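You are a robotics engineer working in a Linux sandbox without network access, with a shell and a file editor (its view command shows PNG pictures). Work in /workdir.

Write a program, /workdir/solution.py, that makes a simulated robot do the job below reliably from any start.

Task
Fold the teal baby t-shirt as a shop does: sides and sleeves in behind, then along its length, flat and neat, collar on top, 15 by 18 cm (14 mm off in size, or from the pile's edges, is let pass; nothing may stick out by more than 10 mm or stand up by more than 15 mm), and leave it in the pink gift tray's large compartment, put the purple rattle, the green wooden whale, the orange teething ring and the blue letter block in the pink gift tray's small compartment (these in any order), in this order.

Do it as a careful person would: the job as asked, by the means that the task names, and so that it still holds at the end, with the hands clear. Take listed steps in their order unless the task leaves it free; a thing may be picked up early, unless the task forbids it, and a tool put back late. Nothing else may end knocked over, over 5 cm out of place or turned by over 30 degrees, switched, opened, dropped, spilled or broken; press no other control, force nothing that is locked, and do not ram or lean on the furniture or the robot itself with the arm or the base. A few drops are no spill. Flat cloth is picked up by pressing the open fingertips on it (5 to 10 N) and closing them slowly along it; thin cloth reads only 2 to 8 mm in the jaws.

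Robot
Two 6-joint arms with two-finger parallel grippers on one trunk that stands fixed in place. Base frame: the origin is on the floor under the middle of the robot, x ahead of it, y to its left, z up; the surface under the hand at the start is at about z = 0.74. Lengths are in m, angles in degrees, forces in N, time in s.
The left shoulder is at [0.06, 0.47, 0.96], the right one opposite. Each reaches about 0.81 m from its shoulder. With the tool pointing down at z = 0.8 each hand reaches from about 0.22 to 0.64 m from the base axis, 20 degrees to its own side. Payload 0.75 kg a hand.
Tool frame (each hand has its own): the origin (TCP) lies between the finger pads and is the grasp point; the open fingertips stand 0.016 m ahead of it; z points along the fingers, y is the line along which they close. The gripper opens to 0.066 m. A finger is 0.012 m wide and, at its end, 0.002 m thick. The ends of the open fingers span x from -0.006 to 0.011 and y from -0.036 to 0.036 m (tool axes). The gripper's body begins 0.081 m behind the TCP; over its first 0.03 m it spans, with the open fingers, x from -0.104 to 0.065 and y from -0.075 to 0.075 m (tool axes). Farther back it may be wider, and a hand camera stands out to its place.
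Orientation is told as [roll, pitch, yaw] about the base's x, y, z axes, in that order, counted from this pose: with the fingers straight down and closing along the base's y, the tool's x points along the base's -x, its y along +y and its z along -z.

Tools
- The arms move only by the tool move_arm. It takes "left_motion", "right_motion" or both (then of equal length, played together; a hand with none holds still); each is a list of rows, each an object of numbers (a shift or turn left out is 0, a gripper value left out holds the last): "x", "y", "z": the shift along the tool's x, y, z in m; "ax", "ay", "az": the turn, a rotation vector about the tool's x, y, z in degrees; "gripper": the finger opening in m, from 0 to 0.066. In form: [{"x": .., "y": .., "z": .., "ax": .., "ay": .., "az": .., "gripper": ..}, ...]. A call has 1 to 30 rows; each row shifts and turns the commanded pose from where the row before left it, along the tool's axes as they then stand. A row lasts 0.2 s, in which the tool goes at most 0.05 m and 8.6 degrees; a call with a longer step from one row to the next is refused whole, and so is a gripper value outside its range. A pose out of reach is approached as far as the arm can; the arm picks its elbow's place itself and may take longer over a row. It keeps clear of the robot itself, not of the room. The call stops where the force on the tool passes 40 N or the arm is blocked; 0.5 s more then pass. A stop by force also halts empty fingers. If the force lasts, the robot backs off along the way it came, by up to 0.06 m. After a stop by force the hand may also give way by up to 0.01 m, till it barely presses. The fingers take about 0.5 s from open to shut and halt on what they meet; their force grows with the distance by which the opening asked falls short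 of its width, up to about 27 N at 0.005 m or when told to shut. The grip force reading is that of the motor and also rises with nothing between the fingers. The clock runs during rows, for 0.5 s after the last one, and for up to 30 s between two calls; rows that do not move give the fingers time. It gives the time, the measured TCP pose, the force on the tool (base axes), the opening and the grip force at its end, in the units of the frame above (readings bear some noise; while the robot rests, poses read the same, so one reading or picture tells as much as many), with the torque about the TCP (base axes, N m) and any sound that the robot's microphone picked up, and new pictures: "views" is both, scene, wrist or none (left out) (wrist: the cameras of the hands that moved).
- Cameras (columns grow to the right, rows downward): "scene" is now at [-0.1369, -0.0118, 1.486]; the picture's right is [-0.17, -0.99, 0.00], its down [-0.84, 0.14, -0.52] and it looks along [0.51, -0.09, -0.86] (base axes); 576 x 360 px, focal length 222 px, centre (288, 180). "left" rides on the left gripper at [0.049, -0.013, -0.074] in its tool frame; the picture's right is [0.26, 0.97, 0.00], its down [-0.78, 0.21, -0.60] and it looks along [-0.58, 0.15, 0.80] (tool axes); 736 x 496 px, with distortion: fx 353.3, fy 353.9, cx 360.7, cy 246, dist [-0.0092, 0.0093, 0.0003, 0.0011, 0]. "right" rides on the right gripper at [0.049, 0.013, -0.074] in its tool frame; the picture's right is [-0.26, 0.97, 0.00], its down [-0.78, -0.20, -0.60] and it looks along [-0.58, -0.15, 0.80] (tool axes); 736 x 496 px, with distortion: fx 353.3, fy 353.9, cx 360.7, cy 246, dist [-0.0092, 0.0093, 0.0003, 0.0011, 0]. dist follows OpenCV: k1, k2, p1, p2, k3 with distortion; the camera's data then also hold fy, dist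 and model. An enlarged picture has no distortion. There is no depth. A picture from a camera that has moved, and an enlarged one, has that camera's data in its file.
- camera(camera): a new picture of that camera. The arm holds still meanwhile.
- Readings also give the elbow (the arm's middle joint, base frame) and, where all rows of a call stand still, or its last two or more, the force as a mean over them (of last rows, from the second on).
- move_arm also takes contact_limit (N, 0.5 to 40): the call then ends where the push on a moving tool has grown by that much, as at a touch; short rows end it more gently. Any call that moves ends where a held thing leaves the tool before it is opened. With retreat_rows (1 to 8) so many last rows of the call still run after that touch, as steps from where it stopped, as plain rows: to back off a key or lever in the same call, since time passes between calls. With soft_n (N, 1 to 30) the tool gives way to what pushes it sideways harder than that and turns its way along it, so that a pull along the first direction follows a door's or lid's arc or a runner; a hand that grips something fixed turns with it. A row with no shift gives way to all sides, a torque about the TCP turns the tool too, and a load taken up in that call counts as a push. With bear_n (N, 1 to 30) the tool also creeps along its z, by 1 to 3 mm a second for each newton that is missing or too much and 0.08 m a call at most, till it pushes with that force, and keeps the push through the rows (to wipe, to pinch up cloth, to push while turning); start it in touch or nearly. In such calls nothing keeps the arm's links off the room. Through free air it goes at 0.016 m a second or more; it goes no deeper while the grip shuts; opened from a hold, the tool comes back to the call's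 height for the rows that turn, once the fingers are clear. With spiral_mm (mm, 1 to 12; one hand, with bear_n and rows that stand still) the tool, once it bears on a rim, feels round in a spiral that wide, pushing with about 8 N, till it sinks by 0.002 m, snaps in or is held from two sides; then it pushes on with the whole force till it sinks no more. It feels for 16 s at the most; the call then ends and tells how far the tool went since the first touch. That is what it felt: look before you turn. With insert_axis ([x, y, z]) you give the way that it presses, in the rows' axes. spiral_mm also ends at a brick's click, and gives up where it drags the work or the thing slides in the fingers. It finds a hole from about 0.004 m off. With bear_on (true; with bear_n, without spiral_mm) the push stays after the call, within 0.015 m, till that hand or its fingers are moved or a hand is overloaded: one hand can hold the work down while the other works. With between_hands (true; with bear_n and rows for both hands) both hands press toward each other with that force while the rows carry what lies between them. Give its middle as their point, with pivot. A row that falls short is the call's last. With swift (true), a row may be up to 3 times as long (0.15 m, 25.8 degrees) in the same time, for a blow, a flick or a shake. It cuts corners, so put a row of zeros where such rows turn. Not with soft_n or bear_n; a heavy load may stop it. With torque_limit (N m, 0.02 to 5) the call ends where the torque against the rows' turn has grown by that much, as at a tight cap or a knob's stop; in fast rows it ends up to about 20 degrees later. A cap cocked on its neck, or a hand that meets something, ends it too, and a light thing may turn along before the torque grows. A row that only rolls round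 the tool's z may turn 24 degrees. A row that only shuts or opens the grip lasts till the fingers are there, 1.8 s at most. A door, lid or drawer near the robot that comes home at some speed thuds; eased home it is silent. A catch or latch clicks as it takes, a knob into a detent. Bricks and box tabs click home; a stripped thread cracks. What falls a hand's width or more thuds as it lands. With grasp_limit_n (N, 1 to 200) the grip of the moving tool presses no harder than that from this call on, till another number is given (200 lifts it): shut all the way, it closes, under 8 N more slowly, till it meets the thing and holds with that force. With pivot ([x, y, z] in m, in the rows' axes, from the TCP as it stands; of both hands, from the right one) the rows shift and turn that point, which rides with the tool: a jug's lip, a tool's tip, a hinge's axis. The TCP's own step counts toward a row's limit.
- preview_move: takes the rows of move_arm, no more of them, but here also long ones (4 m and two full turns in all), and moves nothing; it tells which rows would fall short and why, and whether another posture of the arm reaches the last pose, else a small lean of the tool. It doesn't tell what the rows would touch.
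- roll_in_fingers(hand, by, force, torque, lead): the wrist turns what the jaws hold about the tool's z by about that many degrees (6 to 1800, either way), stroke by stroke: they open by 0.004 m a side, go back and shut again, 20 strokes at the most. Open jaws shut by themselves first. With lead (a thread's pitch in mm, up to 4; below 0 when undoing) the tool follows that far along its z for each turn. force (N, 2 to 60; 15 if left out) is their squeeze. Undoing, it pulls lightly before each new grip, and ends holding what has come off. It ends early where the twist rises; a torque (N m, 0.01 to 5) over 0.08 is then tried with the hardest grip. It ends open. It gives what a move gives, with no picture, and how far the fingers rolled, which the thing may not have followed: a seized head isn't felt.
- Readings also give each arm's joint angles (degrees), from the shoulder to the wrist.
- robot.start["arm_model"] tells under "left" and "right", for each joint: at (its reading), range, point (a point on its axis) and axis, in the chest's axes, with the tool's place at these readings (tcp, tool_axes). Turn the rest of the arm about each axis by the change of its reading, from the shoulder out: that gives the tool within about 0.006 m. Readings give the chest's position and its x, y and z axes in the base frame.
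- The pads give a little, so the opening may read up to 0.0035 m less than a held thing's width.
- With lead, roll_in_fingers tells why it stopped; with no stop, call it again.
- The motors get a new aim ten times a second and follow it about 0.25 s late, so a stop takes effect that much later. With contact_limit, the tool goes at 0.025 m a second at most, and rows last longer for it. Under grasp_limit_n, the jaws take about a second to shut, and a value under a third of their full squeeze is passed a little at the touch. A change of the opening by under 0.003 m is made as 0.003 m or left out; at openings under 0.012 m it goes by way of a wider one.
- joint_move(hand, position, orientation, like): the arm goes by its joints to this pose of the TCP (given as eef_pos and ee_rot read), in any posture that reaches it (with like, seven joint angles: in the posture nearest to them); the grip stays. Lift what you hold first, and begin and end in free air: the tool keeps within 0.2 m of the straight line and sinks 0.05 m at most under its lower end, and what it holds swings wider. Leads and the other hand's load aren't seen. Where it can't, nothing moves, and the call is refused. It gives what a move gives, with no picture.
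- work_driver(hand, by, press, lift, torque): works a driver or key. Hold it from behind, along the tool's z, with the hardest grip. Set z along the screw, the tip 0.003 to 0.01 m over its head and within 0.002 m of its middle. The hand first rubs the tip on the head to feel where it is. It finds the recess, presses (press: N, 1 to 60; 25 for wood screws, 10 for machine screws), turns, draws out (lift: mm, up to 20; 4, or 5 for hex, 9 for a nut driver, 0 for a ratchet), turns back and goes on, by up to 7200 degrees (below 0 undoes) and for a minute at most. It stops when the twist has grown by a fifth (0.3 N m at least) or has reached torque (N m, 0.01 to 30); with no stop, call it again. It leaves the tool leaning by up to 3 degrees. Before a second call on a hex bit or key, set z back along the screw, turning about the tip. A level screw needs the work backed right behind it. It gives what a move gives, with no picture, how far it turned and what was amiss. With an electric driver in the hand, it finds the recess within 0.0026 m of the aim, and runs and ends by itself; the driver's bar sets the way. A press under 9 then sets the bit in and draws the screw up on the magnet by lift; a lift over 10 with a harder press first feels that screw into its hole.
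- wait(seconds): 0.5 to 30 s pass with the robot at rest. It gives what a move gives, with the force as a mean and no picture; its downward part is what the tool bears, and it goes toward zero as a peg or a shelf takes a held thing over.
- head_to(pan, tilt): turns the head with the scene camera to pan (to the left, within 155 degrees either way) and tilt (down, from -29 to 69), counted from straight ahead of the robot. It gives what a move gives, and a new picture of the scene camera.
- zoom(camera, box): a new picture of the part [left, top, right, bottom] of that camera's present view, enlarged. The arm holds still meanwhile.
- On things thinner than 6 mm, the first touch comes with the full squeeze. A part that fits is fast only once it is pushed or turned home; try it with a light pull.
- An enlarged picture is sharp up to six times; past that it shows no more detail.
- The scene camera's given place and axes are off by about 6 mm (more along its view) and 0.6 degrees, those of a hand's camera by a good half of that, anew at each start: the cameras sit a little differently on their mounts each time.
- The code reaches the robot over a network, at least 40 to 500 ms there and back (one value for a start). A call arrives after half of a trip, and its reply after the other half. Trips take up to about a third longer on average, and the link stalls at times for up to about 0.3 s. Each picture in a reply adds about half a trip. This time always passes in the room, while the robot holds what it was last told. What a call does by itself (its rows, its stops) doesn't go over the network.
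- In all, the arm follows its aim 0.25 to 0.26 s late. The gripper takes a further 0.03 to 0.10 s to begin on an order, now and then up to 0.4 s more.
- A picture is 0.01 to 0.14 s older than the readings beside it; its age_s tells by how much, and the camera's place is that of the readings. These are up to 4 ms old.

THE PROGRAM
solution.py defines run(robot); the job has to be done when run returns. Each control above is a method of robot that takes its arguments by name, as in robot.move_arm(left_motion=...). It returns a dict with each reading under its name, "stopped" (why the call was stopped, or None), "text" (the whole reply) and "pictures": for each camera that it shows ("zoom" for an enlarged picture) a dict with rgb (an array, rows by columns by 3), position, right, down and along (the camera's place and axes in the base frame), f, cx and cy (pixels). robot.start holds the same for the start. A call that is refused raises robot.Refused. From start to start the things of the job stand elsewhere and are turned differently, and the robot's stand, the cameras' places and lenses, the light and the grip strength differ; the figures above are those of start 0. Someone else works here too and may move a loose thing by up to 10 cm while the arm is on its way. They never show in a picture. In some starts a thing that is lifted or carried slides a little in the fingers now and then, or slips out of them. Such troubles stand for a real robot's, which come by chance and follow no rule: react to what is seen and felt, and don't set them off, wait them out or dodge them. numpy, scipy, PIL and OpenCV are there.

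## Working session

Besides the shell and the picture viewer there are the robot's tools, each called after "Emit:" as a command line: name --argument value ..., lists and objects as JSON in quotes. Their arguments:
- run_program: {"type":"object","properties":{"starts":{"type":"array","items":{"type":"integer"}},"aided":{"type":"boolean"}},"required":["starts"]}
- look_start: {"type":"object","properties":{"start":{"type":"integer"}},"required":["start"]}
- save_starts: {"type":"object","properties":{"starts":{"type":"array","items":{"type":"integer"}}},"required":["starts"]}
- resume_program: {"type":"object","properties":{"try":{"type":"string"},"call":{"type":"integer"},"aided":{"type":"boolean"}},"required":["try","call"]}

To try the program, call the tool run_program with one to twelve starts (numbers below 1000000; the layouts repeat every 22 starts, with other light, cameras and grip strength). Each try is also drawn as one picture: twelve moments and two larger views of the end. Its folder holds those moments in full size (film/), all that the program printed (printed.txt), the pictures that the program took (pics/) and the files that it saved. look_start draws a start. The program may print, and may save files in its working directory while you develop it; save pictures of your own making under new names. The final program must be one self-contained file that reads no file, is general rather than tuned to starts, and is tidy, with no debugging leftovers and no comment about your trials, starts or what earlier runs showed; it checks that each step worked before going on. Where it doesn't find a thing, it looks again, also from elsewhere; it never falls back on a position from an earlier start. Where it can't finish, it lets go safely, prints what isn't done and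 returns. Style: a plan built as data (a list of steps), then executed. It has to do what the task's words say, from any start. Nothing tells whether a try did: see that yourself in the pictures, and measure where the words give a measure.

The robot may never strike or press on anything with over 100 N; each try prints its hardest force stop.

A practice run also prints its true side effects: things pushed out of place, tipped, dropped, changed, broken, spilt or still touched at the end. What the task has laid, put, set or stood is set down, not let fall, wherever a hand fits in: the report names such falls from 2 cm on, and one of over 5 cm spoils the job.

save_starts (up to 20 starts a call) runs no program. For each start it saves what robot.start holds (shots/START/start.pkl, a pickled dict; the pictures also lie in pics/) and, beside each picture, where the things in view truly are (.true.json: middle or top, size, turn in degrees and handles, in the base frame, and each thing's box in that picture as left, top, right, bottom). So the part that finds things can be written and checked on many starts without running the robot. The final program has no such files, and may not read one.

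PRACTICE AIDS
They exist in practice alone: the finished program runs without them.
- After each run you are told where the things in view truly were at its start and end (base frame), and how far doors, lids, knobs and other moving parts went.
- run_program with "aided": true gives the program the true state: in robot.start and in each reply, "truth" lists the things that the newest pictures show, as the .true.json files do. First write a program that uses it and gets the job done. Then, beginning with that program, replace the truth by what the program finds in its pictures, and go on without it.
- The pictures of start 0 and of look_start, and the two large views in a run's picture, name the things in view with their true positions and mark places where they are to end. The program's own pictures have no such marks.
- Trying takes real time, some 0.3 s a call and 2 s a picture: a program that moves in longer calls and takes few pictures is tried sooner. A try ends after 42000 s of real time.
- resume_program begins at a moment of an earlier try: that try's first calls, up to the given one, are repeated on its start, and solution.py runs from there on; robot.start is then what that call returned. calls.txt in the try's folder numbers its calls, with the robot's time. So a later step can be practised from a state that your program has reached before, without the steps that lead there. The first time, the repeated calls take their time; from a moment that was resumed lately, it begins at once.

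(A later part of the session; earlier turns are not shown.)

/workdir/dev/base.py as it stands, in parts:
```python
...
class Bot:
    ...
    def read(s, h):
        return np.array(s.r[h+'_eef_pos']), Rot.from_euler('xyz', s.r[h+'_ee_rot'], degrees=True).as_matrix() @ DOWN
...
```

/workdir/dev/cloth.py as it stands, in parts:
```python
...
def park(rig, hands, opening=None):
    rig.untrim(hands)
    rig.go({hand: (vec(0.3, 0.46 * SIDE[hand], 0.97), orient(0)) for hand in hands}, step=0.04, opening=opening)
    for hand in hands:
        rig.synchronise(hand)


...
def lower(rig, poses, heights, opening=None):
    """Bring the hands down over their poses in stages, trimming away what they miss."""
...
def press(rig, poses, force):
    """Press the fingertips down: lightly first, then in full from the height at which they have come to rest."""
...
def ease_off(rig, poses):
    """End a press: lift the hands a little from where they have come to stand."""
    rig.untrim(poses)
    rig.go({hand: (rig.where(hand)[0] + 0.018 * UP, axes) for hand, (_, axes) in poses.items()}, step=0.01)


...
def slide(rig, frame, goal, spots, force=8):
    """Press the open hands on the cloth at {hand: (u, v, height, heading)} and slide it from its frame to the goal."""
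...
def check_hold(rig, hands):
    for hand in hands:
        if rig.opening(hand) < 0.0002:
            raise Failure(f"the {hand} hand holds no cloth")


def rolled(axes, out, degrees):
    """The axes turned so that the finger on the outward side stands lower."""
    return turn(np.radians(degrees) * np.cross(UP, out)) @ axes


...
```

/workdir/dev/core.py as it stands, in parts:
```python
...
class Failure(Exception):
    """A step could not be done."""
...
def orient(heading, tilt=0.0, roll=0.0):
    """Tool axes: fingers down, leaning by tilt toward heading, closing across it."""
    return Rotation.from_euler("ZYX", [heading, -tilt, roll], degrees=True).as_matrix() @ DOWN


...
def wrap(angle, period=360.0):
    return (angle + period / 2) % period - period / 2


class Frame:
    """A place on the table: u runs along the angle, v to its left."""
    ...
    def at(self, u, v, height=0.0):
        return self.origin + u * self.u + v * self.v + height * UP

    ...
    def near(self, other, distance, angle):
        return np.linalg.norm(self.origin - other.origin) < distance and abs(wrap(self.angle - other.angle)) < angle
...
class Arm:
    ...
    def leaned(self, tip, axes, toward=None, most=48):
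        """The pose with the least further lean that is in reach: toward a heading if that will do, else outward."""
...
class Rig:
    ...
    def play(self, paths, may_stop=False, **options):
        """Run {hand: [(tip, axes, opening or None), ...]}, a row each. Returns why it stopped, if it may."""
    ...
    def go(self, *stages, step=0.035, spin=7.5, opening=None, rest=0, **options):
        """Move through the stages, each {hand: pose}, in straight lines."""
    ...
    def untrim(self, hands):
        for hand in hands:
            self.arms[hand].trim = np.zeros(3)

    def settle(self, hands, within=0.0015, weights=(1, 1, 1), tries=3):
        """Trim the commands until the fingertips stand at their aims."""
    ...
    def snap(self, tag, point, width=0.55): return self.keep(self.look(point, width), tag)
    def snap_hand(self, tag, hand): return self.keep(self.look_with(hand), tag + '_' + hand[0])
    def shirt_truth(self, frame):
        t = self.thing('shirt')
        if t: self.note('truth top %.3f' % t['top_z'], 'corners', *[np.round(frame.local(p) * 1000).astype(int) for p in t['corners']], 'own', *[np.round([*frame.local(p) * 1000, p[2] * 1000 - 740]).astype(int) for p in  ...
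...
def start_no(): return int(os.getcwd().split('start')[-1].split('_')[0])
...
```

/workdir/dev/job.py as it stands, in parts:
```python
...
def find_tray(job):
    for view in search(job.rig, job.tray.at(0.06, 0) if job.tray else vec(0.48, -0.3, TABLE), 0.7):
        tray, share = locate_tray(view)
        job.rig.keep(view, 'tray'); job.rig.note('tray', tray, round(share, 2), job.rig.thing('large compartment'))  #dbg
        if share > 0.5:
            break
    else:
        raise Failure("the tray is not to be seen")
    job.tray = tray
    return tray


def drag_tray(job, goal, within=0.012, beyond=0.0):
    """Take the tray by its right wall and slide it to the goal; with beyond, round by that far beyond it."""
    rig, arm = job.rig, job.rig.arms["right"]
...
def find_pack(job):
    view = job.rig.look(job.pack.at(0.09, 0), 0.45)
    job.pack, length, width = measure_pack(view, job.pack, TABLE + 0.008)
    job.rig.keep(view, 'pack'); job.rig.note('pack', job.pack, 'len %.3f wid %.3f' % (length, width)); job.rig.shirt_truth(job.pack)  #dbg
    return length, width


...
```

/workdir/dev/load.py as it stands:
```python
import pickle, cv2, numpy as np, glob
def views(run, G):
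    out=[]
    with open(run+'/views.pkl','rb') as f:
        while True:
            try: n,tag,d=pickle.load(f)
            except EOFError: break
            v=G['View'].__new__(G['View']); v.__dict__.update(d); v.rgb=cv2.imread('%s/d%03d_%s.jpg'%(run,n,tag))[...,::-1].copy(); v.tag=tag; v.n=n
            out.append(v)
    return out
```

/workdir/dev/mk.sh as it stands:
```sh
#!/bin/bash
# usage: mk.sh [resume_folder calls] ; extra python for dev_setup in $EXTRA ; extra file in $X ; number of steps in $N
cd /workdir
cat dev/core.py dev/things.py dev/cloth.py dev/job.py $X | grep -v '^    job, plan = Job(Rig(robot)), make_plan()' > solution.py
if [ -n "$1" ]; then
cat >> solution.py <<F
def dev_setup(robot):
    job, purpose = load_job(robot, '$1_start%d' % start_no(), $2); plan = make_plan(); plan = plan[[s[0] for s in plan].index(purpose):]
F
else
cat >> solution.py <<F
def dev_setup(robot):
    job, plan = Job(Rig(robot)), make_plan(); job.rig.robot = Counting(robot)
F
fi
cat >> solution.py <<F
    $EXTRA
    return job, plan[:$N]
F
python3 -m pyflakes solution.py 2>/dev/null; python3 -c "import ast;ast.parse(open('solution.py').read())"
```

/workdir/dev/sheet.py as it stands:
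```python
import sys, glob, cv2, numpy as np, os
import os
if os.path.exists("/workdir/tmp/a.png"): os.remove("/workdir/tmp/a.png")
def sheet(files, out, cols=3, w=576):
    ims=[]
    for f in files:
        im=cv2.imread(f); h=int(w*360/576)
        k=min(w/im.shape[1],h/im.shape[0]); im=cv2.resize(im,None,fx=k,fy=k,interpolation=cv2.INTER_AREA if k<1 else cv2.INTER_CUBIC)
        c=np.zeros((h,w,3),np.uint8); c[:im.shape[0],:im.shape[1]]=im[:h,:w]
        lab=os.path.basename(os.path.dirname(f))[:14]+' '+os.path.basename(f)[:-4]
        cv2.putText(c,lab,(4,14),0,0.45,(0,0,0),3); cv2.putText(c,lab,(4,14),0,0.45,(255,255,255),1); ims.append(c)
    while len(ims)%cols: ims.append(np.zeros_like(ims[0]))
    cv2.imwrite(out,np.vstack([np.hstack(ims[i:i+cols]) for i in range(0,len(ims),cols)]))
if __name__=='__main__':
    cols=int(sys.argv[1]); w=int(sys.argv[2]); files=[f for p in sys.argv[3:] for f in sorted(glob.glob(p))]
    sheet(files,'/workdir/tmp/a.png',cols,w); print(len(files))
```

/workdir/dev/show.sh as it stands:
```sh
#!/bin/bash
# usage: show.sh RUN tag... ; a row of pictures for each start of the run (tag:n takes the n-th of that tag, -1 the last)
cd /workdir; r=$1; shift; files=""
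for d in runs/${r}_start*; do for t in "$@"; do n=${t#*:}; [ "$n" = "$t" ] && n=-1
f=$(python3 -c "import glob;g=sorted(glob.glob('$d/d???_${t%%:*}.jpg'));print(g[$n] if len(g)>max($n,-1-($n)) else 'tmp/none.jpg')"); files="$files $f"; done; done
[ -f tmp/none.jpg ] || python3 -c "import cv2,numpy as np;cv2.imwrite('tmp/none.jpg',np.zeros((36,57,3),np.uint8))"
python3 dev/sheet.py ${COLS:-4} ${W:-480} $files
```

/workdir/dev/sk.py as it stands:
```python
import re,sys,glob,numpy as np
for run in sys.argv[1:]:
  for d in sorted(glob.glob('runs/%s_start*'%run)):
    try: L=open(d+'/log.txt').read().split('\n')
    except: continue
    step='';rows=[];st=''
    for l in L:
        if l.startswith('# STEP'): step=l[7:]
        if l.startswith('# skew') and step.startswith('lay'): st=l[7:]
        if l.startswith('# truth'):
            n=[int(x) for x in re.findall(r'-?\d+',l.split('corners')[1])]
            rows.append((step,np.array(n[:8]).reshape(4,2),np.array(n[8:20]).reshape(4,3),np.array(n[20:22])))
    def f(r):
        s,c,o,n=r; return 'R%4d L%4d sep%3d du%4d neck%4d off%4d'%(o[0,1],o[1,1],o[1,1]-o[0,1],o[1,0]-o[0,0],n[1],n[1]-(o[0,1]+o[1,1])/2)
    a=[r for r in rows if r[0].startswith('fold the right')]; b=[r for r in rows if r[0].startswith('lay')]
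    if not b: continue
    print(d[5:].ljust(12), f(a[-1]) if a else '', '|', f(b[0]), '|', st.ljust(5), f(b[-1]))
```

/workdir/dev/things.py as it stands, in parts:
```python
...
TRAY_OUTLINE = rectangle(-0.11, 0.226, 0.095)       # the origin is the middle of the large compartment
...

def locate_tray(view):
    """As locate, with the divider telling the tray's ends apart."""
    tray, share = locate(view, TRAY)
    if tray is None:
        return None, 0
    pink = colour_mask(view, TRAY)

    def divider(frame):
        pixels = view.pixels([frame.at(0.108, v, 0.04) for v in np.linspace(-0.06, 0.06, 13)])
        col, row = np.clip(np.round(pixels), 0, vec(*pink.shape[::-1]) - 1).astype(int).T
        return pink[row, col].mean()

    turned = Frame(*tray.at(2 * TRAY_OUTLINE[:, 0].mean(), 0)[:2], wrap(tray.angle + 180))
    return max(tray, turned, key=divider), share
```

```bash
cd /workdir; python3 dev/sheet.py 4 480 runs/031_start*/d???_done.jpg runs/032_start*/d???_done.jpg; for d in runs/031_start* runs/032_start*; do ls $d/d???_top_l.jpg 2>/dev/null | head -1; done; cat dev/hm.py
```

```text
8
runs/032_start1/d054_top_l.jpg
runs/032_start12/d055_top_l.jpg
runs/032_start20/d055_top_l.jpg
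runs/032_start9/d060_top_l.jpg
import sys, pickle, cv2, numpy as np
sys.path.insert(0,'/workdir/dev')
from load import views
G={}; exec(open('/workdir/dev/core.py').read(),G)
def heightmap(vs, fr, ur=(-0.125,0.125), vr=(-0.1,0.1), res=0.0005):
    u=np.arange(*ur,res); v=np.arange(vr[1],vr[0],-res); U,V=np.meshgrid(u[::-1],v,indexing='ij')
    gs=[]
    for w in vs:
        g=cv2.cvtColor(w.rgb,cv2.COLOR_RGB2GRAY).astype(np.float32); hp=cv2.GaussianBlur(g,(0,0),0.8)-cv2.GaussianBlur(g,(0,0),4)
        ok=cv2.erode((w.rgb.max(-1)>75).astype(np.uint8),np.ones((7,7))).astype(np.float32); gs.append((hp,ok))
    hs=np.arange(-0.002,0.05,0.001); vol=[]; cols=[]
    for h in hs:
        P=fr.carry(np.c_[U.ravel(),V.ravel(),np.full(U.size,h)]); ims=[]
        for w,(hp,ok) in zip(vs,gs):
            px=w.pixels(P).astype(np.float32).reshape(*U.shape,2)
            ims.append((cv2.remap(hp,px[...,0],px[...,1],1),cv2.remap(ok,px[...,0],px[...,1],1)))
            if w is vs[0]: cols.append(cv2.remap(w.rgb,px[...,0],px[...,1],1))
        B=lambda x: cv2.GaussianBlur(x,(0,0),7); s=0; n=1e-3
        for i in range(len(ims)):
            for j in range(i):
                (a,oa),(b,ob)=ims[i],ims[j]; o=oa*ob
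                s=s+B(o)*B(a*b*o)/np.sqrt(B(a*a*o)*B(b*b*o)+1e-2); n=n+B(o)
        vol.append(s/(n+1))
    vol=np.array(vol); k=vol.argmax(0)
    col=np.take_along_axis(np.array(cols),cv2.medianBlur(k.astype(np.uint8),9)[None,...,None].astype(int),0)[0]
    return hs[k], vol.max(0), col, U, V
if __name__=='__main__':
    tiles=[]
    for run in sys.argv[1:]:
        run='/workdir/runs/'+run; vs=views(run,G); frames=[]
        with open(run+'/frames.pkl','rb') as f:
            try:
                while True: frames.append(pickle.load(f))
            except EOFError: pass
        for tag,*fr in frames:
            w=[x for x in vs if x.tag.startswith(tag+'_')][-4:]
            H,S,col,U,V=heightmap(w,G['Frame'](*fr))
            im=cv2.applyColorMap(np.clip(H/0.04*255,0,255).astype(np.uint8),cv2.COLORMAP_JET); im[S<0.15]=0
            c=col.astype(int); cloth=((c[...,1]-c[...,0]>25)&(c[...,2]-c[...,0]>20))&(S>0.15)
            mid=(abs(V)<0.05)&(S>0.15)
            prof=[int(np.median(H[mid&(abs(U-u)<0.003)])*1000) if (mid&(abs(U-u)<0.003)).any() else -1 for u in np.arange(-0.1,0.1,0.01)]
            print(run[-12:],tag,'pct',np.round(np.percentile(H[cloth],[10,50,90,99])*1000),'profile',prof)
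            t=np.hstack([col[...,::-1],im]).copy()
            for u in np.arange(-0.1,0.101,0.05): r=int((0.125-u)/0.0005); cv2.line(t,(0,r),(12,r),(255,255,255),1)
            cv2.putText(t,run[-12:]+' '+tag,(4,14),0,0.5,(0,0,0),2); tiles.append(t)
    while len(tiles)%2: tiles.append(0*tiles[0])
    cv2.imwrite('/workdir/tmp/a.png',np.vstack([np.hstack(tiles[i:i+2]) for i in range(0,len(tiles),2)]))
```

View /workdir/tmp/a.png

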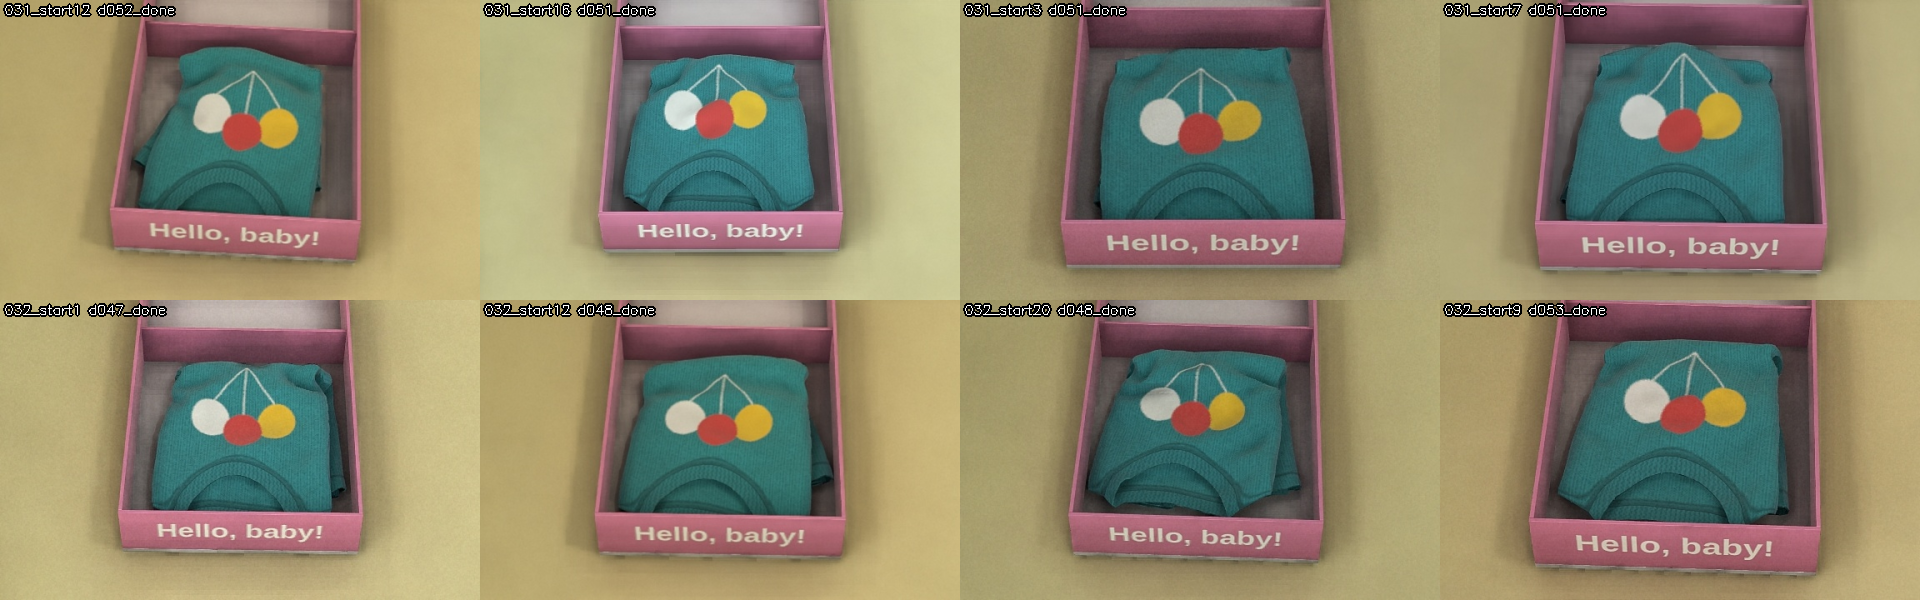

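```bash
cd /workdir; cp dev/job.py dev/job_034.py
python3 - <<'E'
s=open('dev/job.py').read()
s=s.replace('''            break
    else:
        raise Failure("the tray is not to be seen")
    job.tray = tray
''','''            break
    else:
        raise Failure("the tray is not to be seen")
    if job.tray and abs(wrap(tray.angle - job.tray.angle)) > 90:
        tray = end_for_end(tray)
    job.tray = tray
''')
open('dev/job.py','w').write(s)
s=open('dev/things.py').read()
s=s.replace('''def locate_tray(view):''','''def end_for_end(tray):
    return Frame(*tray.at(2 * TRAY_OUTLINE[:, 0].mean(), 0)[:2], wrap(tray.angle + 180))


def locate_tray(view):''')
s=s.replace('''    turned = Frame(*tray.at(2 * TRAY_OUTLINE[:, 0].mean(), 0)[:2], wrap(tray.angle + 180))
    return max(tray, turned, key=divider), share''','''    return max(tray, end_for_end(tray), key=divider), share''')
open('dev/things.py','w').write(s)
E
cat > dev/x0.py <<'E'

ATTEMPTS = 2
P = {12: dict(v='S', depth=0.024, H=0.115), 1: dict(v='S', depth=0.032, H=0.115), 9: dict(v='S', depth=0.024, H=0.13), 20: dict(v='S', depth=0.032, H=0.13),
     2: dict(v='S', depth=0.028, H=0.115), 6: dict(v='S', depth=0.028, H=0.145), 15: dict(v='S', depth=0.028, H=0.13), 21: dict(v='S', depth=0.04, H=0.125), 8: dict(v='S', depth=0.028, H=0.13),
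     3: dict(v='D', depth=0.055, roll=11), 7: dict(v='D', depth=0.055, roll=15), 16: dict(v='D', depth=0.048, roll=13)}[start_no()]
if P['v'] == 'S':
    PACK_STATION = Frame(0.272, -0.13, 0)

    def bring_pack(job):
        for _ in range(3):
            find_pack(job)
            if job.pack.near(PACK_STATION, 0.012, 6):
                return
            slide(job.rig, job.pack, PACK_STATION, {"right": (0.08, -0.012, 0.012, 45)})
            job.pack = PACK_STATION
        raise Failure("the folded shirt does not slide to its place")

    def lay_in(job):
        rig = job.rig
        length, _ = find_pack(job)
        drag_tray(job, Frame(*job.pack.at(length + 0.112, 0)[:2], job.pack.angle), 0.008, 0.025)
        find_pack(job)
        pack, tray, depth, H = job.pack, job.tray, P['depth'], P['H']

        def pose(frame, u, height, roll=0):
            axes = rolled(orient(frame.angle + 90), -frame.u, roll)
            return {"right": rig.arms["right"].leaned(frame.at(u, 0, height), axes, frame.angle)}

        tip, axes = pose(pack, depth, 0.008, 5)["right"]
        pinch(rig, {"right": (tip, -pack.u, axes)}, depth + 0.008, 7)
        rig.go(pose(pack, 0.02, 0.05), pose(pack, 0.07, H - 0.005), step=0.012)
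        rig.snap('half', pack.at(0.1, 0, 0.05), 0.45); rig.shirt_truth(pack)
        rig.go(pose(tray, -0.13, H), pose(tray, -0.06, H), step=0.012)
        rig.snap('hang', tray.at(-0.06, 0, 0.05), 0.45); rig.shirt_truth(tray)
        rig.go(pose(tray, -0.015, H - 0.015), pose(tray, 0.022, 0.074), step=0.012)
        check_hold(rig, ["right"])
        rig.snap('rim', tray.at(0.0, 0, 0.05), 0.45); rig.shirt_truth(tray)
        rig.go(pose(tray, 0.05, 0.048), pose(tray, 0.07, 0.031), step=0.012)
        rig.settle(["right"], 0.003, (1, 1, 0), 1)
        rig.snap('in', tray.at(0, 0), 0.4); rig.shirt_truth(tray)
        rig.play({"right": [(*pose(tray, 0.07 + 0.15 * opening, 0.031 + 0.2 * opening)["right"], opening) for opening in (0.014, 0.024, 0.032, 0.032)]})
        rig.untrim(["right"])
        rig.go(pose(tray, 0.075, 0.08), pose(tray, 0.06, 0.13), step=0.012)
        park(rig, ["right"])
        tray = find_tray(job)
        rig.snap('done', tray.at(0, 0), 0.35); rig.shirt_truth(tray)
else:
    _pinch = pinch
    def pinch(rig, grasps, width, force):
        if width < 0.045:
            return _pinch(rig, grasps, width, force)
        poses = {hand: (point + out * width / 2, axes) for hand, (point, out, axes) in grasps.items()}
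        lower(rig, poses, [0.036, 0.02, 0.009], width)
        press(rig, poses, force)
        for h in grasps: rig.snap_hand('press', h)
        paths = {}
        for hand, (point, out, axes) in grasps.items():
            tip, aim = rig.arms[hand].aim
            paths[hand] = []
            for opening in [*np.arange(width - 0.005, 0.008, -0.005), 0.0, 0.0]:
                roll = min(np.degrees(np.arcsin(min(1, width * np.sin(np.radians(P['roll'])) / max(opening, 1e-3)))), 24) - P['roll']
                paths[hand].append((tip, rolled(aim, out, roll), opening))
        rig.play(paths, may_stop=True)
        ease_off(rig, poses)
        for h in grasps: rig.snap_hand('shut', h)
        check_hold(rig, grasps)
E
X=dev/x0.py N=8 EXTRA='pass' dev/mk.sh
```

```text
(no output)
```

Emit:
run_program --starts '[12,1,9,20,2,6,15,21,8,3,7,16]' --aided true

```text
start 12: the program ran to its end; ended at 409 s after 228 calls; force stops 0; side effects: none; picture: runs/035_start12/film.png
truly, at the start (base frame, m): pink gift tray's large compartment top [0.311, -0.317, 0.744], turned -88.0 degrees; teal baby t-shirt middle [0.383, 0.025, 0.742], its own corners (two of the hem, then the upper outer ends) [[0.19, -0.095, 0.742], [0.212, 0.173, 0.744], [0.487, 0.226, 0.743], [0.453, -0.191, 0.743]], the middle of its top edge [0.543, 0.012, 0.742], 100% lying open; purple rattle middle [0.208, 0.323, 0.756], turned 126.0 degrees; pink gift tray's small compartment top [0.477, -0.312, 0.744], turned -88.0 degrees; green wooden whale middle [0.553, 0.354, 0.75], turned 71.0 degrees; orange teething ring middle [0.371, 0.267, 0.748], turned 24.0 degrees; blue letter block middle [0.387, 0.432, 0.758], turned -52.0 degrees; pink gift tray middle [0.369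, -0.315, 0.765], turned -88.0 degrees; green puzzle box middle [0.34, -0.755, 0.758], turned -93.0 degrees; orange jacks box middle [0.44, -0.765, 0.755], turned -83.0 degrees; blue marble box middle [0.24, -0.755, 0.758], turned -85.0 degrees
truly, at the end (base frame, m): pink gift tray's large compartment top [0.335, 0.071, 0.744], turned -92.0 degrees; teal baby t-shirt middle [0.34, 0.066, 0.757], its own corners (two of the hem, then the upper outer ends) [[0.278, 0.043, 0.752], [0.267, 0.073, 0.754], [0.319, 0.014, 0.762], [0.312, 0.12, 0.754]], the middle of its top edge [0.246, 0.075, 0.753], 28% lying open; purple rattle middle [0.208, 0.323, 0.756], turned 126.0 degrees; pink gift tray's small compartment top [0.501, 0.066, 0.744], turned -92.0 degrees; green wooden whale middle [0.553, 0.354, 0.75], turned 71.0 degrees; orange teething ring middle [0.371, 0.267, 0.748], turned 24.0 degrees; blue letter block middle [0.387, 0.432, 0.758], turned -52.0 degrees; green puzzle box middle [0.34, -0.755, 0.758], turned -93.0 degrees; blue marble box middle [0.24, -0.755, 0.758], turned -85.0 degrees; orange jacks box middle [0.44, -0.765, 0.755], turned -83.0 degrees
Done.

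start 1: the program ran to its end; ended at 399 s after 236 calls; force stops 0; side effects: none; picture: runs/035_start1/film.png
truly, at the start (base frame, m): pink gift tray's large compartment top [0.423, -0.335, 0.744], turned -97.0 degrees; teal baby t-shirt middle [0.382, 0.014, 0.742], its own corners (two of the hem, then the upper outer ends) [[0.208, -0.132, 0.742], [0.192, 0.137, 0.745], [0.456, 0.228, 0.743], [0.482, -0.189, 0.743]], the middle of its top edge [0.542, 0.024, 0.742], 100% lying open; purple rattle middle [0.27, 0.326, 0.756], turned -88.0 degrees; pink gift tray's small compartment top [0.588, -0.356, 0.744], turned -97.0 degrees; green wooden whale middle [0.506, 0.343, 0.75], turned 159.0 degrees; orange teething ring middle [0.348, 0.274, 0.748], turned 103.0 degrees; blue letter block middle [0.479, 0.502, 0.758], turned 92.0 degrees
truly, at the end (base frame, m): pink gift tray's large compartment top [0.326, 0.069, 0.744], turned -91.0 degrees; teal baby t-shirt middle [0.363, 0.06, 0.758], its own corners (two of the hem, then the upper outer ends) [[0.292, 0.023, 0.754], [0.272, 0.073, 0.755], [0.366, 0.008, 0.758], [0.346, 0.109, 0.754]], the middle of its top edge [0.269, 0.044, 0.75], 26% lying open; purple rattle middle [0.27, 0.326, 0.756], turned -88.0 degrees; pink gift tray's small compartment top [0.493, 0.067, 0.744], turned -91.0 degrees; green wooden whale middle [0.506, 0.343, 0.75], turned 159.0 degrees; orange teething ring middle [0.348, 0.274, 0.748], turned 103.0 degrees; blue letter block middle [0.479, 0.502, 0.758], turned 92.0 degrees; green puzzle box middle [0.34, -0.755, 0.758], turned -93.0 degrees; blue marble box middle [0.24, -0.755, 0.758], turned -85.0 degrees; orange jacks box middle [0.44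, -0.765, 0.755], turned -83.0 degrees
Done.

start 9: the program ran to its end; ended at 368 s after 229 calls; force stops 0; side effects: none; picture: runs/035_start9/film.png
truly, at the start (base frame, m): pink gift tray's large compartment top [0.401, -0.326, 0.744], turned -83.0 degrees; teal baby t-shirt middle [0.44, 0.016, 0.742], its own corners (two of the hem, then the upper outer ends) [[0.269, -0.133, 0.742], [0.247, 0.136, 0.744], [0.51, 0.232, 0.743], [0.544, -0.185, 0.743]], the middle of its top edge [0.6, 0.029, 0.742], 100% lying open; purple rattle middle [0.343, 0.42, 0.756], turned -158.0 degrees; pink gift tray's small compartment top [0.566, -0.307, 0.744], turned -83.0 degrees; green wooden whale middle [0.596, 0.315, 0.75], turned 97.0 degrees; orange teething ring middle [0.291, 0.305, 0.748], turned 179.0 degrees; blue letter block middle [0.442, 0.527, 0.758], turned 35.0 degrees; pink gift tray middle [0.458, -0.319, 0.765], turned -83.0 degrees
truly, at the end (base frame, m): pink gift tray's large compartment top [0.33, 0.069, 0.744], turned -91.0 degrees; teal baby t-shirt middle [0.34, 0.057, 0.757], its own corners (two of the hem, then the upper outer ends) [[0.271, 0.022, 0.752], [0.254, 0.081, 0.75], [0.326, 0.009, 0.757], [0.317, 0.059, 0.753]], the middle of its top edge [0.25, 0.052, 0.746], 27% lying open; purple rattle middle [0.343, 0.42, 0.756], turned -158.0 degrees; pink gift tray's small compartment top [0.496, 0.066, 0.744], turned -91.0 degrees; green wooden whale middle [0.596, 0.315, 0.75], turned 97.0 degrees; orange teething ring middle [0.291, 0.305, 0.748], turned 179.0 degrees; blue letter block middle [0.442, 0.527, 0.758], turned 35.0 degrees; blue marble box middle [0.29, -0.755, 0.758], turned -85.0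 degrees; green puzzle box middle [0.39, -0.755, 0.758], turned -93.0 degrees; orange jacks box middle [0.49, -0.765, 0.755], turned -83.0 degrees
Done.

start 20: the program ran to its end; ended at 401 s after 237 calls; force stops 0; side effects: none; picture: runs/035_start20/film.png
truly, at the start (base frame, m): pink gift tray's large compartment top [0.459, -0.365, 0.744], turned -80.0 degrees; teal baby t-shirt middle [0.425, 0.047, 0.742], its own corners (two of the hem, then the upper outer ends) [[0.243, -0.088, 0.742], [0.242, 0.181, 0.745], [0.512, 0.256, 0.743], [0.513, -0.162, 0.743]], the middle of its top edge [0.585, 0.048, 0.742], 100% lying open; purple rattle middle [0.355, 0.336, 0.756], turned -110.0 degrees; pink gift tray's small compartment top [0.623, -0.336, 0.744], turned -80.0 degrees; green wooden whale middle [0.688, 0.338, 0.75], turned -13.0 degrees; orange teething ring middle [0.568, 0.304, 0.748], turned -52.0 degrees; blue letter block middle [0.447, 0.427, 0.758], turned -73.0 degrees; pink gift tray middle [0.516, -0.355, 0.765], turned -80.0 degrees
truly, at the end (base frame, m): pink gift tray's large compartment top [0.324, 0.071, 0.744], turned -91.0 degrees; teal baby t-shirt middle [0.34, 0.069, 0.756], its own corners (two of the hem, then the upper outer ends) [[0.27, 0.044, 0.75], [0.264, 0.094, 0.75], [0.319, 0.025, 0.757], [0.322, 0.123, 0.753]], the middle of its top edge [0.247, 0.08, 0.746], 27% lying open; purple rattle middle [0.355, 0.336, 0.756], turned -110.0 degrees; pink gift tray's small compartment top [0.491, 0.067, 0.744], turned -91.0 degrees; green wooden whale middle [0.688, 0.338, 0.75], turned -13.0 degrees; orange teething ring middle [0.568, 0.304, 0.748], turned -52.0 degrees; blue letter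 block middle [0.447, 0.427, 0.758], turned -73.0 degrees; blue marble box middle [0.34, -0.755, 0.758], turned -85.0 degrees; green puzzle box middle [0.44, -0.755, 0.758], turned -93.0 degrees
Done.

start 2: the program ran to its end; ended at 317 s after 229 calls; force stops 0; side effects: none; picture: runs/035_start2/film.png
truly, at the start (base frame, m): pink gift tray's large compartment top [0.517, -0.375, 0.744], turned -70.0 degrees; teal baby t-shirt middle [0.46, 0.01, 0.742], its own corners (two of the hem, then the upper outer ends) [[0.277, -0.123, 0.742], [0.279, 0.146, 0.745], [0.549, 0.218, 0.743], [0.546, -0.2, 0.743]], the middle of its top edge [0.62, 0.009, 0.742], 100% lying open; purple rattle middle [0.405, 0.293, 0.756], turned -153.0 degrees; pink gift tray's small compartment top [0.673, -0.318, 0.744], turned -70.0 degrees; green wooden whale middle [0.647, 0.409, 0.75], turned -99.0 degrees; orange teething ring middle [0.633, 0.252, 0.748], turned 97.0 degrees; blue letter block middle [0.381, 0.468, 0.758], turned 141.0 degrees
truly, at the end (base frame, m): pink gift tray's large compartment top [0.331, 0.07, 0.744], turned -91.0 degrees; teal baby t-shirt middle [0.361, 0.057, 0.758], its own corners (two of the hem, then the upper outer ends) [[0.3, 0.016, 0.753], [0.27, 0.074, 0.75], [0.364, 0.016, 0.758], [0.34, 0.108, 0.758]], the middle of its top edge [0.266, 0.041, 0.746], 26% lying open; purple rattle middle [0.405, 0.293, 0.756], turned -153.0 degrees; pink gift tray's small compartment top [0.498, 0.067, 0.744], turned -91.0 degrees; green wooden whale middle [0.647, 0.409, 0.75], turned -99.0 degrees; orange teething ring middle [0.529, 0.332, 0.748], turned 118.0 degrees; blue letter block middle [0.381, 0.468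, 0.758], turned 141.0 degrees; blue marble box middle [0.34, -0.755, 0.758], turned -85.0 degrees; green puzzle box middle [0.44, -0.755, 0.758], turned -93.0 degrees
Done.

start 6: the program ran to its end; ended at 352 s after 205 calls; force stops 0; side effects: none; picture: runs/035_start6/film.png
truly, at the start (base frame, m): pink gift tray's large compartment top [0.415, -0.38, 0.744], turned -83.0 degrees; teal baby t-shirt middle [0.445, -0.028, 0.742], its own corners (two of the hem, then the upper outer ends) [[0.277, -0.18, 0.742], [0.25, 0.087, 0.745], [0.51, 0.189, 0.743], [0.553, -0.227, 0.743]], the middle of its top edge [0.605, -0.011, 0.742], 100% lying open; purple rattle middle [0.358, 0.302, 0.756], turned -117.0 degrees; pink gift tray's small compartment top [0.58, -0.36, 0.744], turned -83.0 degrees; green wooden whale middle [0.712, 0.229, 0.75], turned -164.0 degrees; orange teething ring middle [0.632, 0.303, 0.748], turned -101.0 degrees; blue letter block middle [0.49, 0.283, 0.758], turned -87.0 degrees; pink gift tray middle [0.472, -0.373, 0.765], turned -83.0 degrees
truly, at the end (base frame, m): pink gift tray's large compartment top [0.33, 0.066, 0.744], turned -91.0 degrees; teal baby t-shirt middle [0.348, 0.052, 0.757], its own corners (two of the hem, then the upper outer ends) [[0.285, 0.008, 0.751], [0.259, 0.073, 0.752], [0.339, -0.002, 0.759], [0.325, 0.104, 0.752]], the middle of its top edge [0.251, 0.057, 0.75], 27% lying open; purple rattle middle [0.358, 0.302, 0.756], turned -117.0 degrees; pink gift tray's small compartment top [0.497, 0.063, 0.744], turned -91.0 degrees; green wooden whale middle [0.712, 0.229, 0.75], turned -164.0 degrees; orange teething ring middle [0.632, 0.303, 0.748], turned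 -101.0 degrees; blue letter block middle [0.49, 0.283, 0.758], turned -87.0 degrees; blue marble box middle [0.34, -0.805, 0.758], turned -85.0 degrees; green puzzle box middle [0.44, -0.805, 0.758], turned -93.0 degrees
Done.

start 15: the program ran to its end; ended at 373 s after 234 calls; force stops 0; side effects: none; picture: runs/035_start15/film.png
truly, at the start (base frame, m): pink gift tray's large compartment top [0.515, -0.332, 0.744], turned -115.0 degrees; teal baby t-shirt middle [0.497, 0.04, 0.742], its own corners (two of the hem, then the upper outer ends) [[0.314, -0.095, 0.742], [0.315, 0.175, 0.745], [0.585, 0.249, 0.743], [0.584, -0.169, 0.743]], the middle of its top edge [0.657, 0.039, 0.742], 100% lying open; purple rattle middle [0.37, 0.278, 0.756], turned 169.0 degrees; pink gift tray's small compartment top [0.666, -0.402, 0.744], turned -115.0 degrees; green wooden whale middle [0.689, 0.283, 0.75], turned -66.0 degrees; orange teething ring middle [0.544, 0.324, 0.748], turned -156.0 degrees; blue letter block middle [0.391, 0.45, 0.758], turned 59.0 degrees; pink gift tray middle [0.568, -0.356, 0.765], turned -115.0 degrees
truly, at the end (base frame, m): pink gift tray's large compartment top [0.33, 0.071, 0.744], turned -90.0 degrees; teal baby t-shirt middle [0.343, 0.059, 0.757], its own corners (two of the hem, then the upper outer ends) [[0.278, 0.013, 0.75], [0.263, 0.064, 0.75], [0.333, 0.015, 0.76], [0.319, 0.11, 0.755]], the middle of its top edge [0.25, 0.045, 0.746], 27% lying open; purple rattle middle [0.37, 0.278, 0.756], turned 169.0 degrees; pink gift tray's small compartment top [0.496, 0.071, 0.744], turned -90.0 degrees; green wooden whale middle [0.689, 0.283, 0.75], turned -66.0 degrees; orange teething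 ring middle [0.544, 0.324, 0.748], turned -156.0 degrees; blue letter block middle [0.391, 0.45, 0.758], turned 59.0 degrees; blue marble box middle [0.34, -0.755, 0.758], turned -85.0 degrees; green puzzle box middle [0.44, -0.755, 0.758], turned -93.0 degrees; orange jacks box middle [0.54, -0.765, 0.755], turned -83.0 degrees
Done.

start 21: the program ran to its end; ended at 425 s after 218 calls; force stops 0; side effects: none; picture: runs/035_start21/film.png
truly, at the start (base frame, m): pink gift tray's large compartment top [0.346, -0.301, 0.744], turned -100.0 degrees; teal baby t-shirt middle [0.474, 0.089, 0.742], its own corners (two of the hem, then the upper outer ends) [[0.306, -0.063, 0.742], [0.279, 0.204, 0.745], [0.539, 0.306, 0.743], [0.582, -0.11, 0.743]], the middle of its top edge [0.634, 0.106, 0.742], 100% lying open; purple rattle middle [0.257, 0.405, 0.756], turned -107.0 degrees; pink gift tray's small compartment top [0.51, -0.329, 0.744], turned -100.0 degrees; green wooden whale middle [0.694, 0.279, 0.75], turned 26.0 degrees; orange teething ring middle [0.392, 0.294, 0.748], turned -143.0 degrees; blue letter block middle [0.492, 0.398, 0.758], turned -83.0 degrees; pink gift tray middle [0.404, -0.311, 0.765], turned -100.0 degrees
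truly, at the end (base frame, m): pink gift tray's large compartment top [0.33, 0.069, 0.744], turned -91.0 degrees; teal baby t-shirt middle [0.362, 0.061, 0.757], its own corners (two of the hem, then the upper outer ends) [[0.293, 0.029, 0.75], [0.28, 0.082, 0.75], [0.353, 0.005, 0.759], [0.347, 0.116, 0.753]], the middle of its top edge [0.265, 0.049, 0.746], 26% lying open; purple rattle middle [0.257, 0.405, 0.756], turned -107.0 degrees; pink gift tray's small compartment top [0.496, 0.068, 0.744], turned -91.0 degrees; green wooden whale middle [0.694, 0.279, 0.75], turned 26.0 degrees; orange teething ring middle [0.392, 0.294, 0.748], turned -143.0 degrees; blue letter block middle [0.492, 0.398, 0.758], turned -83.0 degrees; blue marble box middle [0.29, -0.705, 0.758], turned -85.0 degrees; green puzzle box middle [0.39, -0.705, 0.758], turned -93.0 degrees; orange jacks box middle [0.49, -0.715, 0.755], turned -83.0 degrees; red domino box middle [0.295, -0.825, 0.757], turned -87.0 degrees; yellow crayon box middle [0.395, -0.825, 0.751], turned -94.0 degrees
Done.

start 8: the program ran to its end; ended at 441 s after 235 calls; force stops 0; side effects: none; picture: runs/035_start8/film.png
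truly, at the start (base frame, m): pink gift tray's large compartment top [0.5, -0.326, 0.744], turned -99.0 degrees; teal baby t-shirt middle [0.472, 0.069, 0.742], its own corners (two of the hem, then the upper outer ends) [[0.28, -0.052, 0.742], [0.3, 0.216, 0.745], [0.575, 0.27, 0.743], [0.543, -0.147, 0.743]], the middle of its top edge [0.632, 0.056, 0.742], 100% lying open; purple rattle middle [0.352, 0.385, 0.756], turned 83.0 degrees; pink gift tray's small compartment top [0.664, -0.353, 0.744], turned -99.0 degrees; green wooden whale middle [0.692, 0.244, 0.75], turned 156.0 degrees; orange teething ring middle [0.57, 0.351, 0.748], turned -93.0 degrees; blue letter block middle [0.323, 0.513, 0.758], turned -119.0 degrees; pink gift tray middle [0.558, -0.335, 0.765], turned -99.0 degrees
truly, at the end (base frame, m): pink gift tray's large compartment top [0.326, 0.069, 0.744], turned -91.0 degrees; teal baby t-shirt middle [0.338, 0.066, 0.757], its own corners (two of the hem, then the upper outer ends) [[0.27, 0.042, 0.753], [0.257, 0.086, 0.75], [0.325, 0.013, 0.758], [0.322, 0.117, 0.757]], the middle of its top edge [0.243, 0.077, 0.747], 28% lying open; purple rattle middle [0.352, 0.385, 0.756], turned 83.0 degrees; pink gift tray's small compartment top [0.492, 0.066, 0.744], turned -91.0 degrees; green wooden whale middle [0.692, 0.244, 0.75], turned 156.0 degrees; orange teething ring middle [0.57, 0.351, 0.748], turned -93.0 degrees; blue letter block middle [0.323, 0.513, 0.758], turned -119.0 degrees; blue marble box middle [0.34, -0.755, 0.758], turned -85.0 degrees; green puzzle box middle [0.44, -0.755, 0.758], turned -93.0 degrees
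Done.

start 3: the program ran to its end; ended at 318 s after 215 calls; force stops 0; side effects: none; picture: runs/035_start3/film.png
truly, at the start (base frame, m): pink gift tray's large compartment top [0.445, -0.353, 0.744], turned -101.0 degrees; teal baby t-shirt middle [0.45, 0.045, 0.742], its own corners (two of the hem, then the upper outer ends) [[0.263, -0.083, 0.742], [0.273, 0.186, 0.745], [0.545, 0.25, 0.743], [0.53, -0.168, 0.743]], the middle of its top edge [0.61, 0.039, 0.742], 100% lying open; purple rattle middle [0.383, 0.471, 0.756], turned 67.0 degrees; pink gift tray's small compartment top [0.608, -0.386, 0.744], turned -101.0 degrees; green wooden whale middle [0.536, 0.299, 0.75], turned -32.0 degrees; orange teething ring middle [0.386, 0.292, 0.748], turned -120.0 degrees; blue letter block middle [0.549, 0.408, 0.758], turned 83.0 degrees
truly, at the end (base frame, m): pink gift tray's large compartment top [0.335, 0.067, 0.744], turned -90.0 degrees; teal baby t-shirt middle [0.327, 0.062, 0.76], its own corners (two of the hem, then the upper outer ends) [[0.243, 0.051, 0.769], [0.257, 0.078, 0.774], [0.327, 0.009, 0.765], [0.34, 0.101, 0.756]], the middle of its top edge [0.266, 0.069, 0.753], 25% lying open; purple rattle middle [0.383, 0.471, 0.756], turned 67.0 degrees; pink gift tray's small compartment top [0.502, 0.066, 0.744], turned -90.0 degrees; green wooden whale middle [0.536, 0.299, 0.75], turned -32.0 degrees; orange teething ring middle [0.386, 0.292, 0.748], turned -120.0 degrees; blue letter block middle [0.549, 0.408, 0.758], turned 83.0 degrees; blue marble box middle [0.34, -0.755, 0.758], turned -85.0 degrees; green puzzle box middle [0.44, -0.755, 0.758], turned -93.0 degrees
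Done.

start 7: the program ran to its end; ended at 300 s after 220 calls; force stops 0; side effects: none; picture: runs/035_start7/film.png
truly, at the start (base frame, m): pink gift tray's large compartment top [0.426, -0.319, 0.744], turned -100.0 degrees; teal baby t-shirt middle [0.432, 0.022, 0.742], its own corners (two of the hem, then the upper outer ends) [[0.241, -0.1, 0.742], [0.259, 0.168, 0.745], [0.533, 0.224, 0.743], [0.505, -0.193, 0.743]], the middle of its top edge [0.592, 0.011, 0.742], 100% lying open; purple rattle middle [0.317, 0.301, 0.756], turned -83.0 degrees; pink gift tray's small compartment top [0.59, -0.349, 0.744], turned -100.0 degrees; green wooden whale middle [0.488, 0.393, 0.75], turned 81.0 degrees; orange teething ring middle [0.408, 0.258, 0.748], turned -81.0 degrees; blue letter block middle [0.399, 0.455, 0.758], turned -31.0 degrees
truly, at the end (base frame, m): pink gift tray's large compartment top [0.333, 0.066, 0.744], turned -91.0 degrees; teal baby t-shirt middle [0.368, 0.13, 0.77], its own corners (two of the hem, then the upper outer ends) [[0.277, 0.046, 0.764], [0.257, 0.072, 0.758], [0.415, 0.17, 0.774], [0.481, 0.172, 0.762]], the middle of its top edge [0.41, 0.233, 0.742], 38% lying open; purple rattle middle [0.317, 0.301, 0.756], turned -83.0 degrees; pink gift tray's small compartment top [0.5, 0.065, 0.744], turned -91.0 degrees; green wooden whale middle [0.488, 0.393, 0.75], turned 81.0 degrees; orange teething ring middle [0.408, 0.258, 0.748], turned -81.0 degrees; blue letter block middle [0.399, 0.455, 0.758], turned -31.0 degrees; blue marble box middle [0.29, -0.755, 0.758], turned -85.0 degrees; green puzzle box middle [0.39, -0.755, 0.758], turned -93.0 degrees; orange jacks box middle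 [0.49, -0.765, 0.755], turned -83.0 degrees
Done.

start 16: the program ran to its end; ended at 341 s after 222 calls; force stops 0; side effects: none; picture: runs/035_start16/film.png
truly, at the start (base frame, m): pink gift tray's large compartment top [0.46, -0.307, 0.744], turned -83.0 degrees; teal baby t-shirt middle [0.457, 0.075, 0.742], its own corners (two of the hem, then the upper outer ends) [[0.274, -0.059, 0.742], [0.275, 0.21, 0.745], [0.545, 0.284, 0.743], [0.544, -0.134, 0.743]], the middle of its top edge [0.617, 0.074, 0.742], 100% lying open; purple rattle middle [0.286, 0.327, 0.756], turned 103.0 degrees; pink gift tray's small compartment top [0.626, -0.287, 0.744], turned -83.0 degrees; green wooden whale middle [0.585, 0.291, 0.75], turned -78.0 degrees; orange teething ring middle [0.406, 0.321, 0.748], turned 100.0 degrees; blue letter block middle [0.253, 0.442, 0.758], turned 146.0 degrees; pink gift tray middle [0.518, -0.3, 0.765], turned -83.0 degrees
truly, at the end (base frame, m): pink gift tray's large compartment top [0.337, 0.069, 0.744], turned -91.0 degrees; teal baby t-shirt middle [0.351, 0.051, 0.762], its own corners (two of the hem, then the upper outer ends) [[0.252, 0.054, 0.763], [0.278, 0.082, 0.759], [0.351, 0.001, 0.776], [0.349, 0.1, 0.763]], the middle of its top edge [0.315, 0.013, 0.776], 28% lying open; purple rattle middle [0.286, 0.327, 0.756], turned 103.0 degrees; pink gift tray's small compartment top [0.504, 0.066, 0.744], turned -91.0 degrees; green wooden whale middle [0.585, 0.291, 0.75], turned -78.0 degrees; orange teething ring middle [0.406, 0.321, 0.748], turned 100.0 degrees; blue letter block middle [0.253, 0.442, 0.758], turned 146.0 degrees; blue marble box middle [0.29, -0.705, 0.758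], turned -85.0 degrees; green puzzle box middle [0.39, -0.705, 0.758], turned -93.0 degrees; orange jacks box middle [0.49, -0.715, 0.755], turned -83.0 degrees; red domino box middle [0.295, -0.825, 0.757], turned -87.0 degrees; yellow crayon box middle [0.395, -0.825, 0.751], turned -94.0 degrees
Done.
```

```bash
cd /workdir; python3 dev/sk.py 035; dev/show.sh 035 done
```

```text
035_start1   R -15 L  21 sep 36 du -10 neck  -7 off -10 | R -16 L  26 sep 42 du  12 neck   2 off  -3 |       R -43 L   5 sep 48 du -21 neck -24 off  -5
035_start12  R  -8 L  13 sep 21 du -15 neck -10 off -12 | R -14 L  24 sep 38 du   9 neck   4 off  -1 |       R -30 L   0 sep 30 du -12 neck   2 off  17
035_start15  R -18 L  14 sep 32 du  -3 neck  -1 off   1 | R -18 L  22 sep 40 du   7 neck  -3 off  -5 |       R -55 L  -5 sep 50 du -16 neck -24 off   6
035_start16  R -15 L  15 sep 30 du -10 neck  -7 off  -7 | R -15 L  27 sep 42 du   4 neck   3 off  -3 |       R -16 L  15 sep 31 du  26 neck -55 off -54
035_start2   R -16 L  20 sep 36 du  -5 neck  -1 off  -3 | R -20 L  19 sep 39 du  13 neck   0 off   0 |       R -52 L   5 sep 57 du -30 neck -28 off  -4
035_start20  R -13 L   5 sep 18 du  -5 neck  -7 off  -3 | R -12 L  12 sep 24 du   5 neck   3 off   3 |       R -25 L  25 sep 50 du  -7 neck  11 off  11
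035_start21  R -19 L  16 sep 35 du  -8 neck  -5 off  -3 | R -17 L  18 sep 35 du  14 neck  -1 off  -1 |       R -40 L  13 sep 53 du -13 neck -21 off  -7
035_start3   R -16 L  17 sep 33 du  -4 neck  -6 off  -6 | R -18 L  24 sep 42 du   3 neck   1 off  -2 |       R -16 L  11 sep 27 du  16 neck   2 off   4
035_start6   R -10 L  14 sep 24 du -14 neck  -9 off -11 | R -12 L  23 sep 35 du  14 neck   2 off  -3 |       R -60 L   3 sep 63 du -27 neck -13 off  15
035_start7   R  -5 L  22 sep 27 du -16 neck  -5 off -13 | R -15 L  18 sep 33 du  25 neck   2 off   0 |       R -19 L   6 sep 25 du -20 neck 182 off 188
035_start8   R  -9 L  18 sep 27 du  -9 neck -10 off -14 | R -13 L  15 sep 28 du  10 neck   6 off   5 |       R -27 L  18 sep 45 du -14 neck   8 off  12
035_start9   R -18 L  18 sep 36 du  -4 neck  -6 off  -6 | R -14 L  26 sep 40 du   7 neck  -1 off  -7 |       R -45 L  12 sep 57 du -19 neck -16 off   0
12
```

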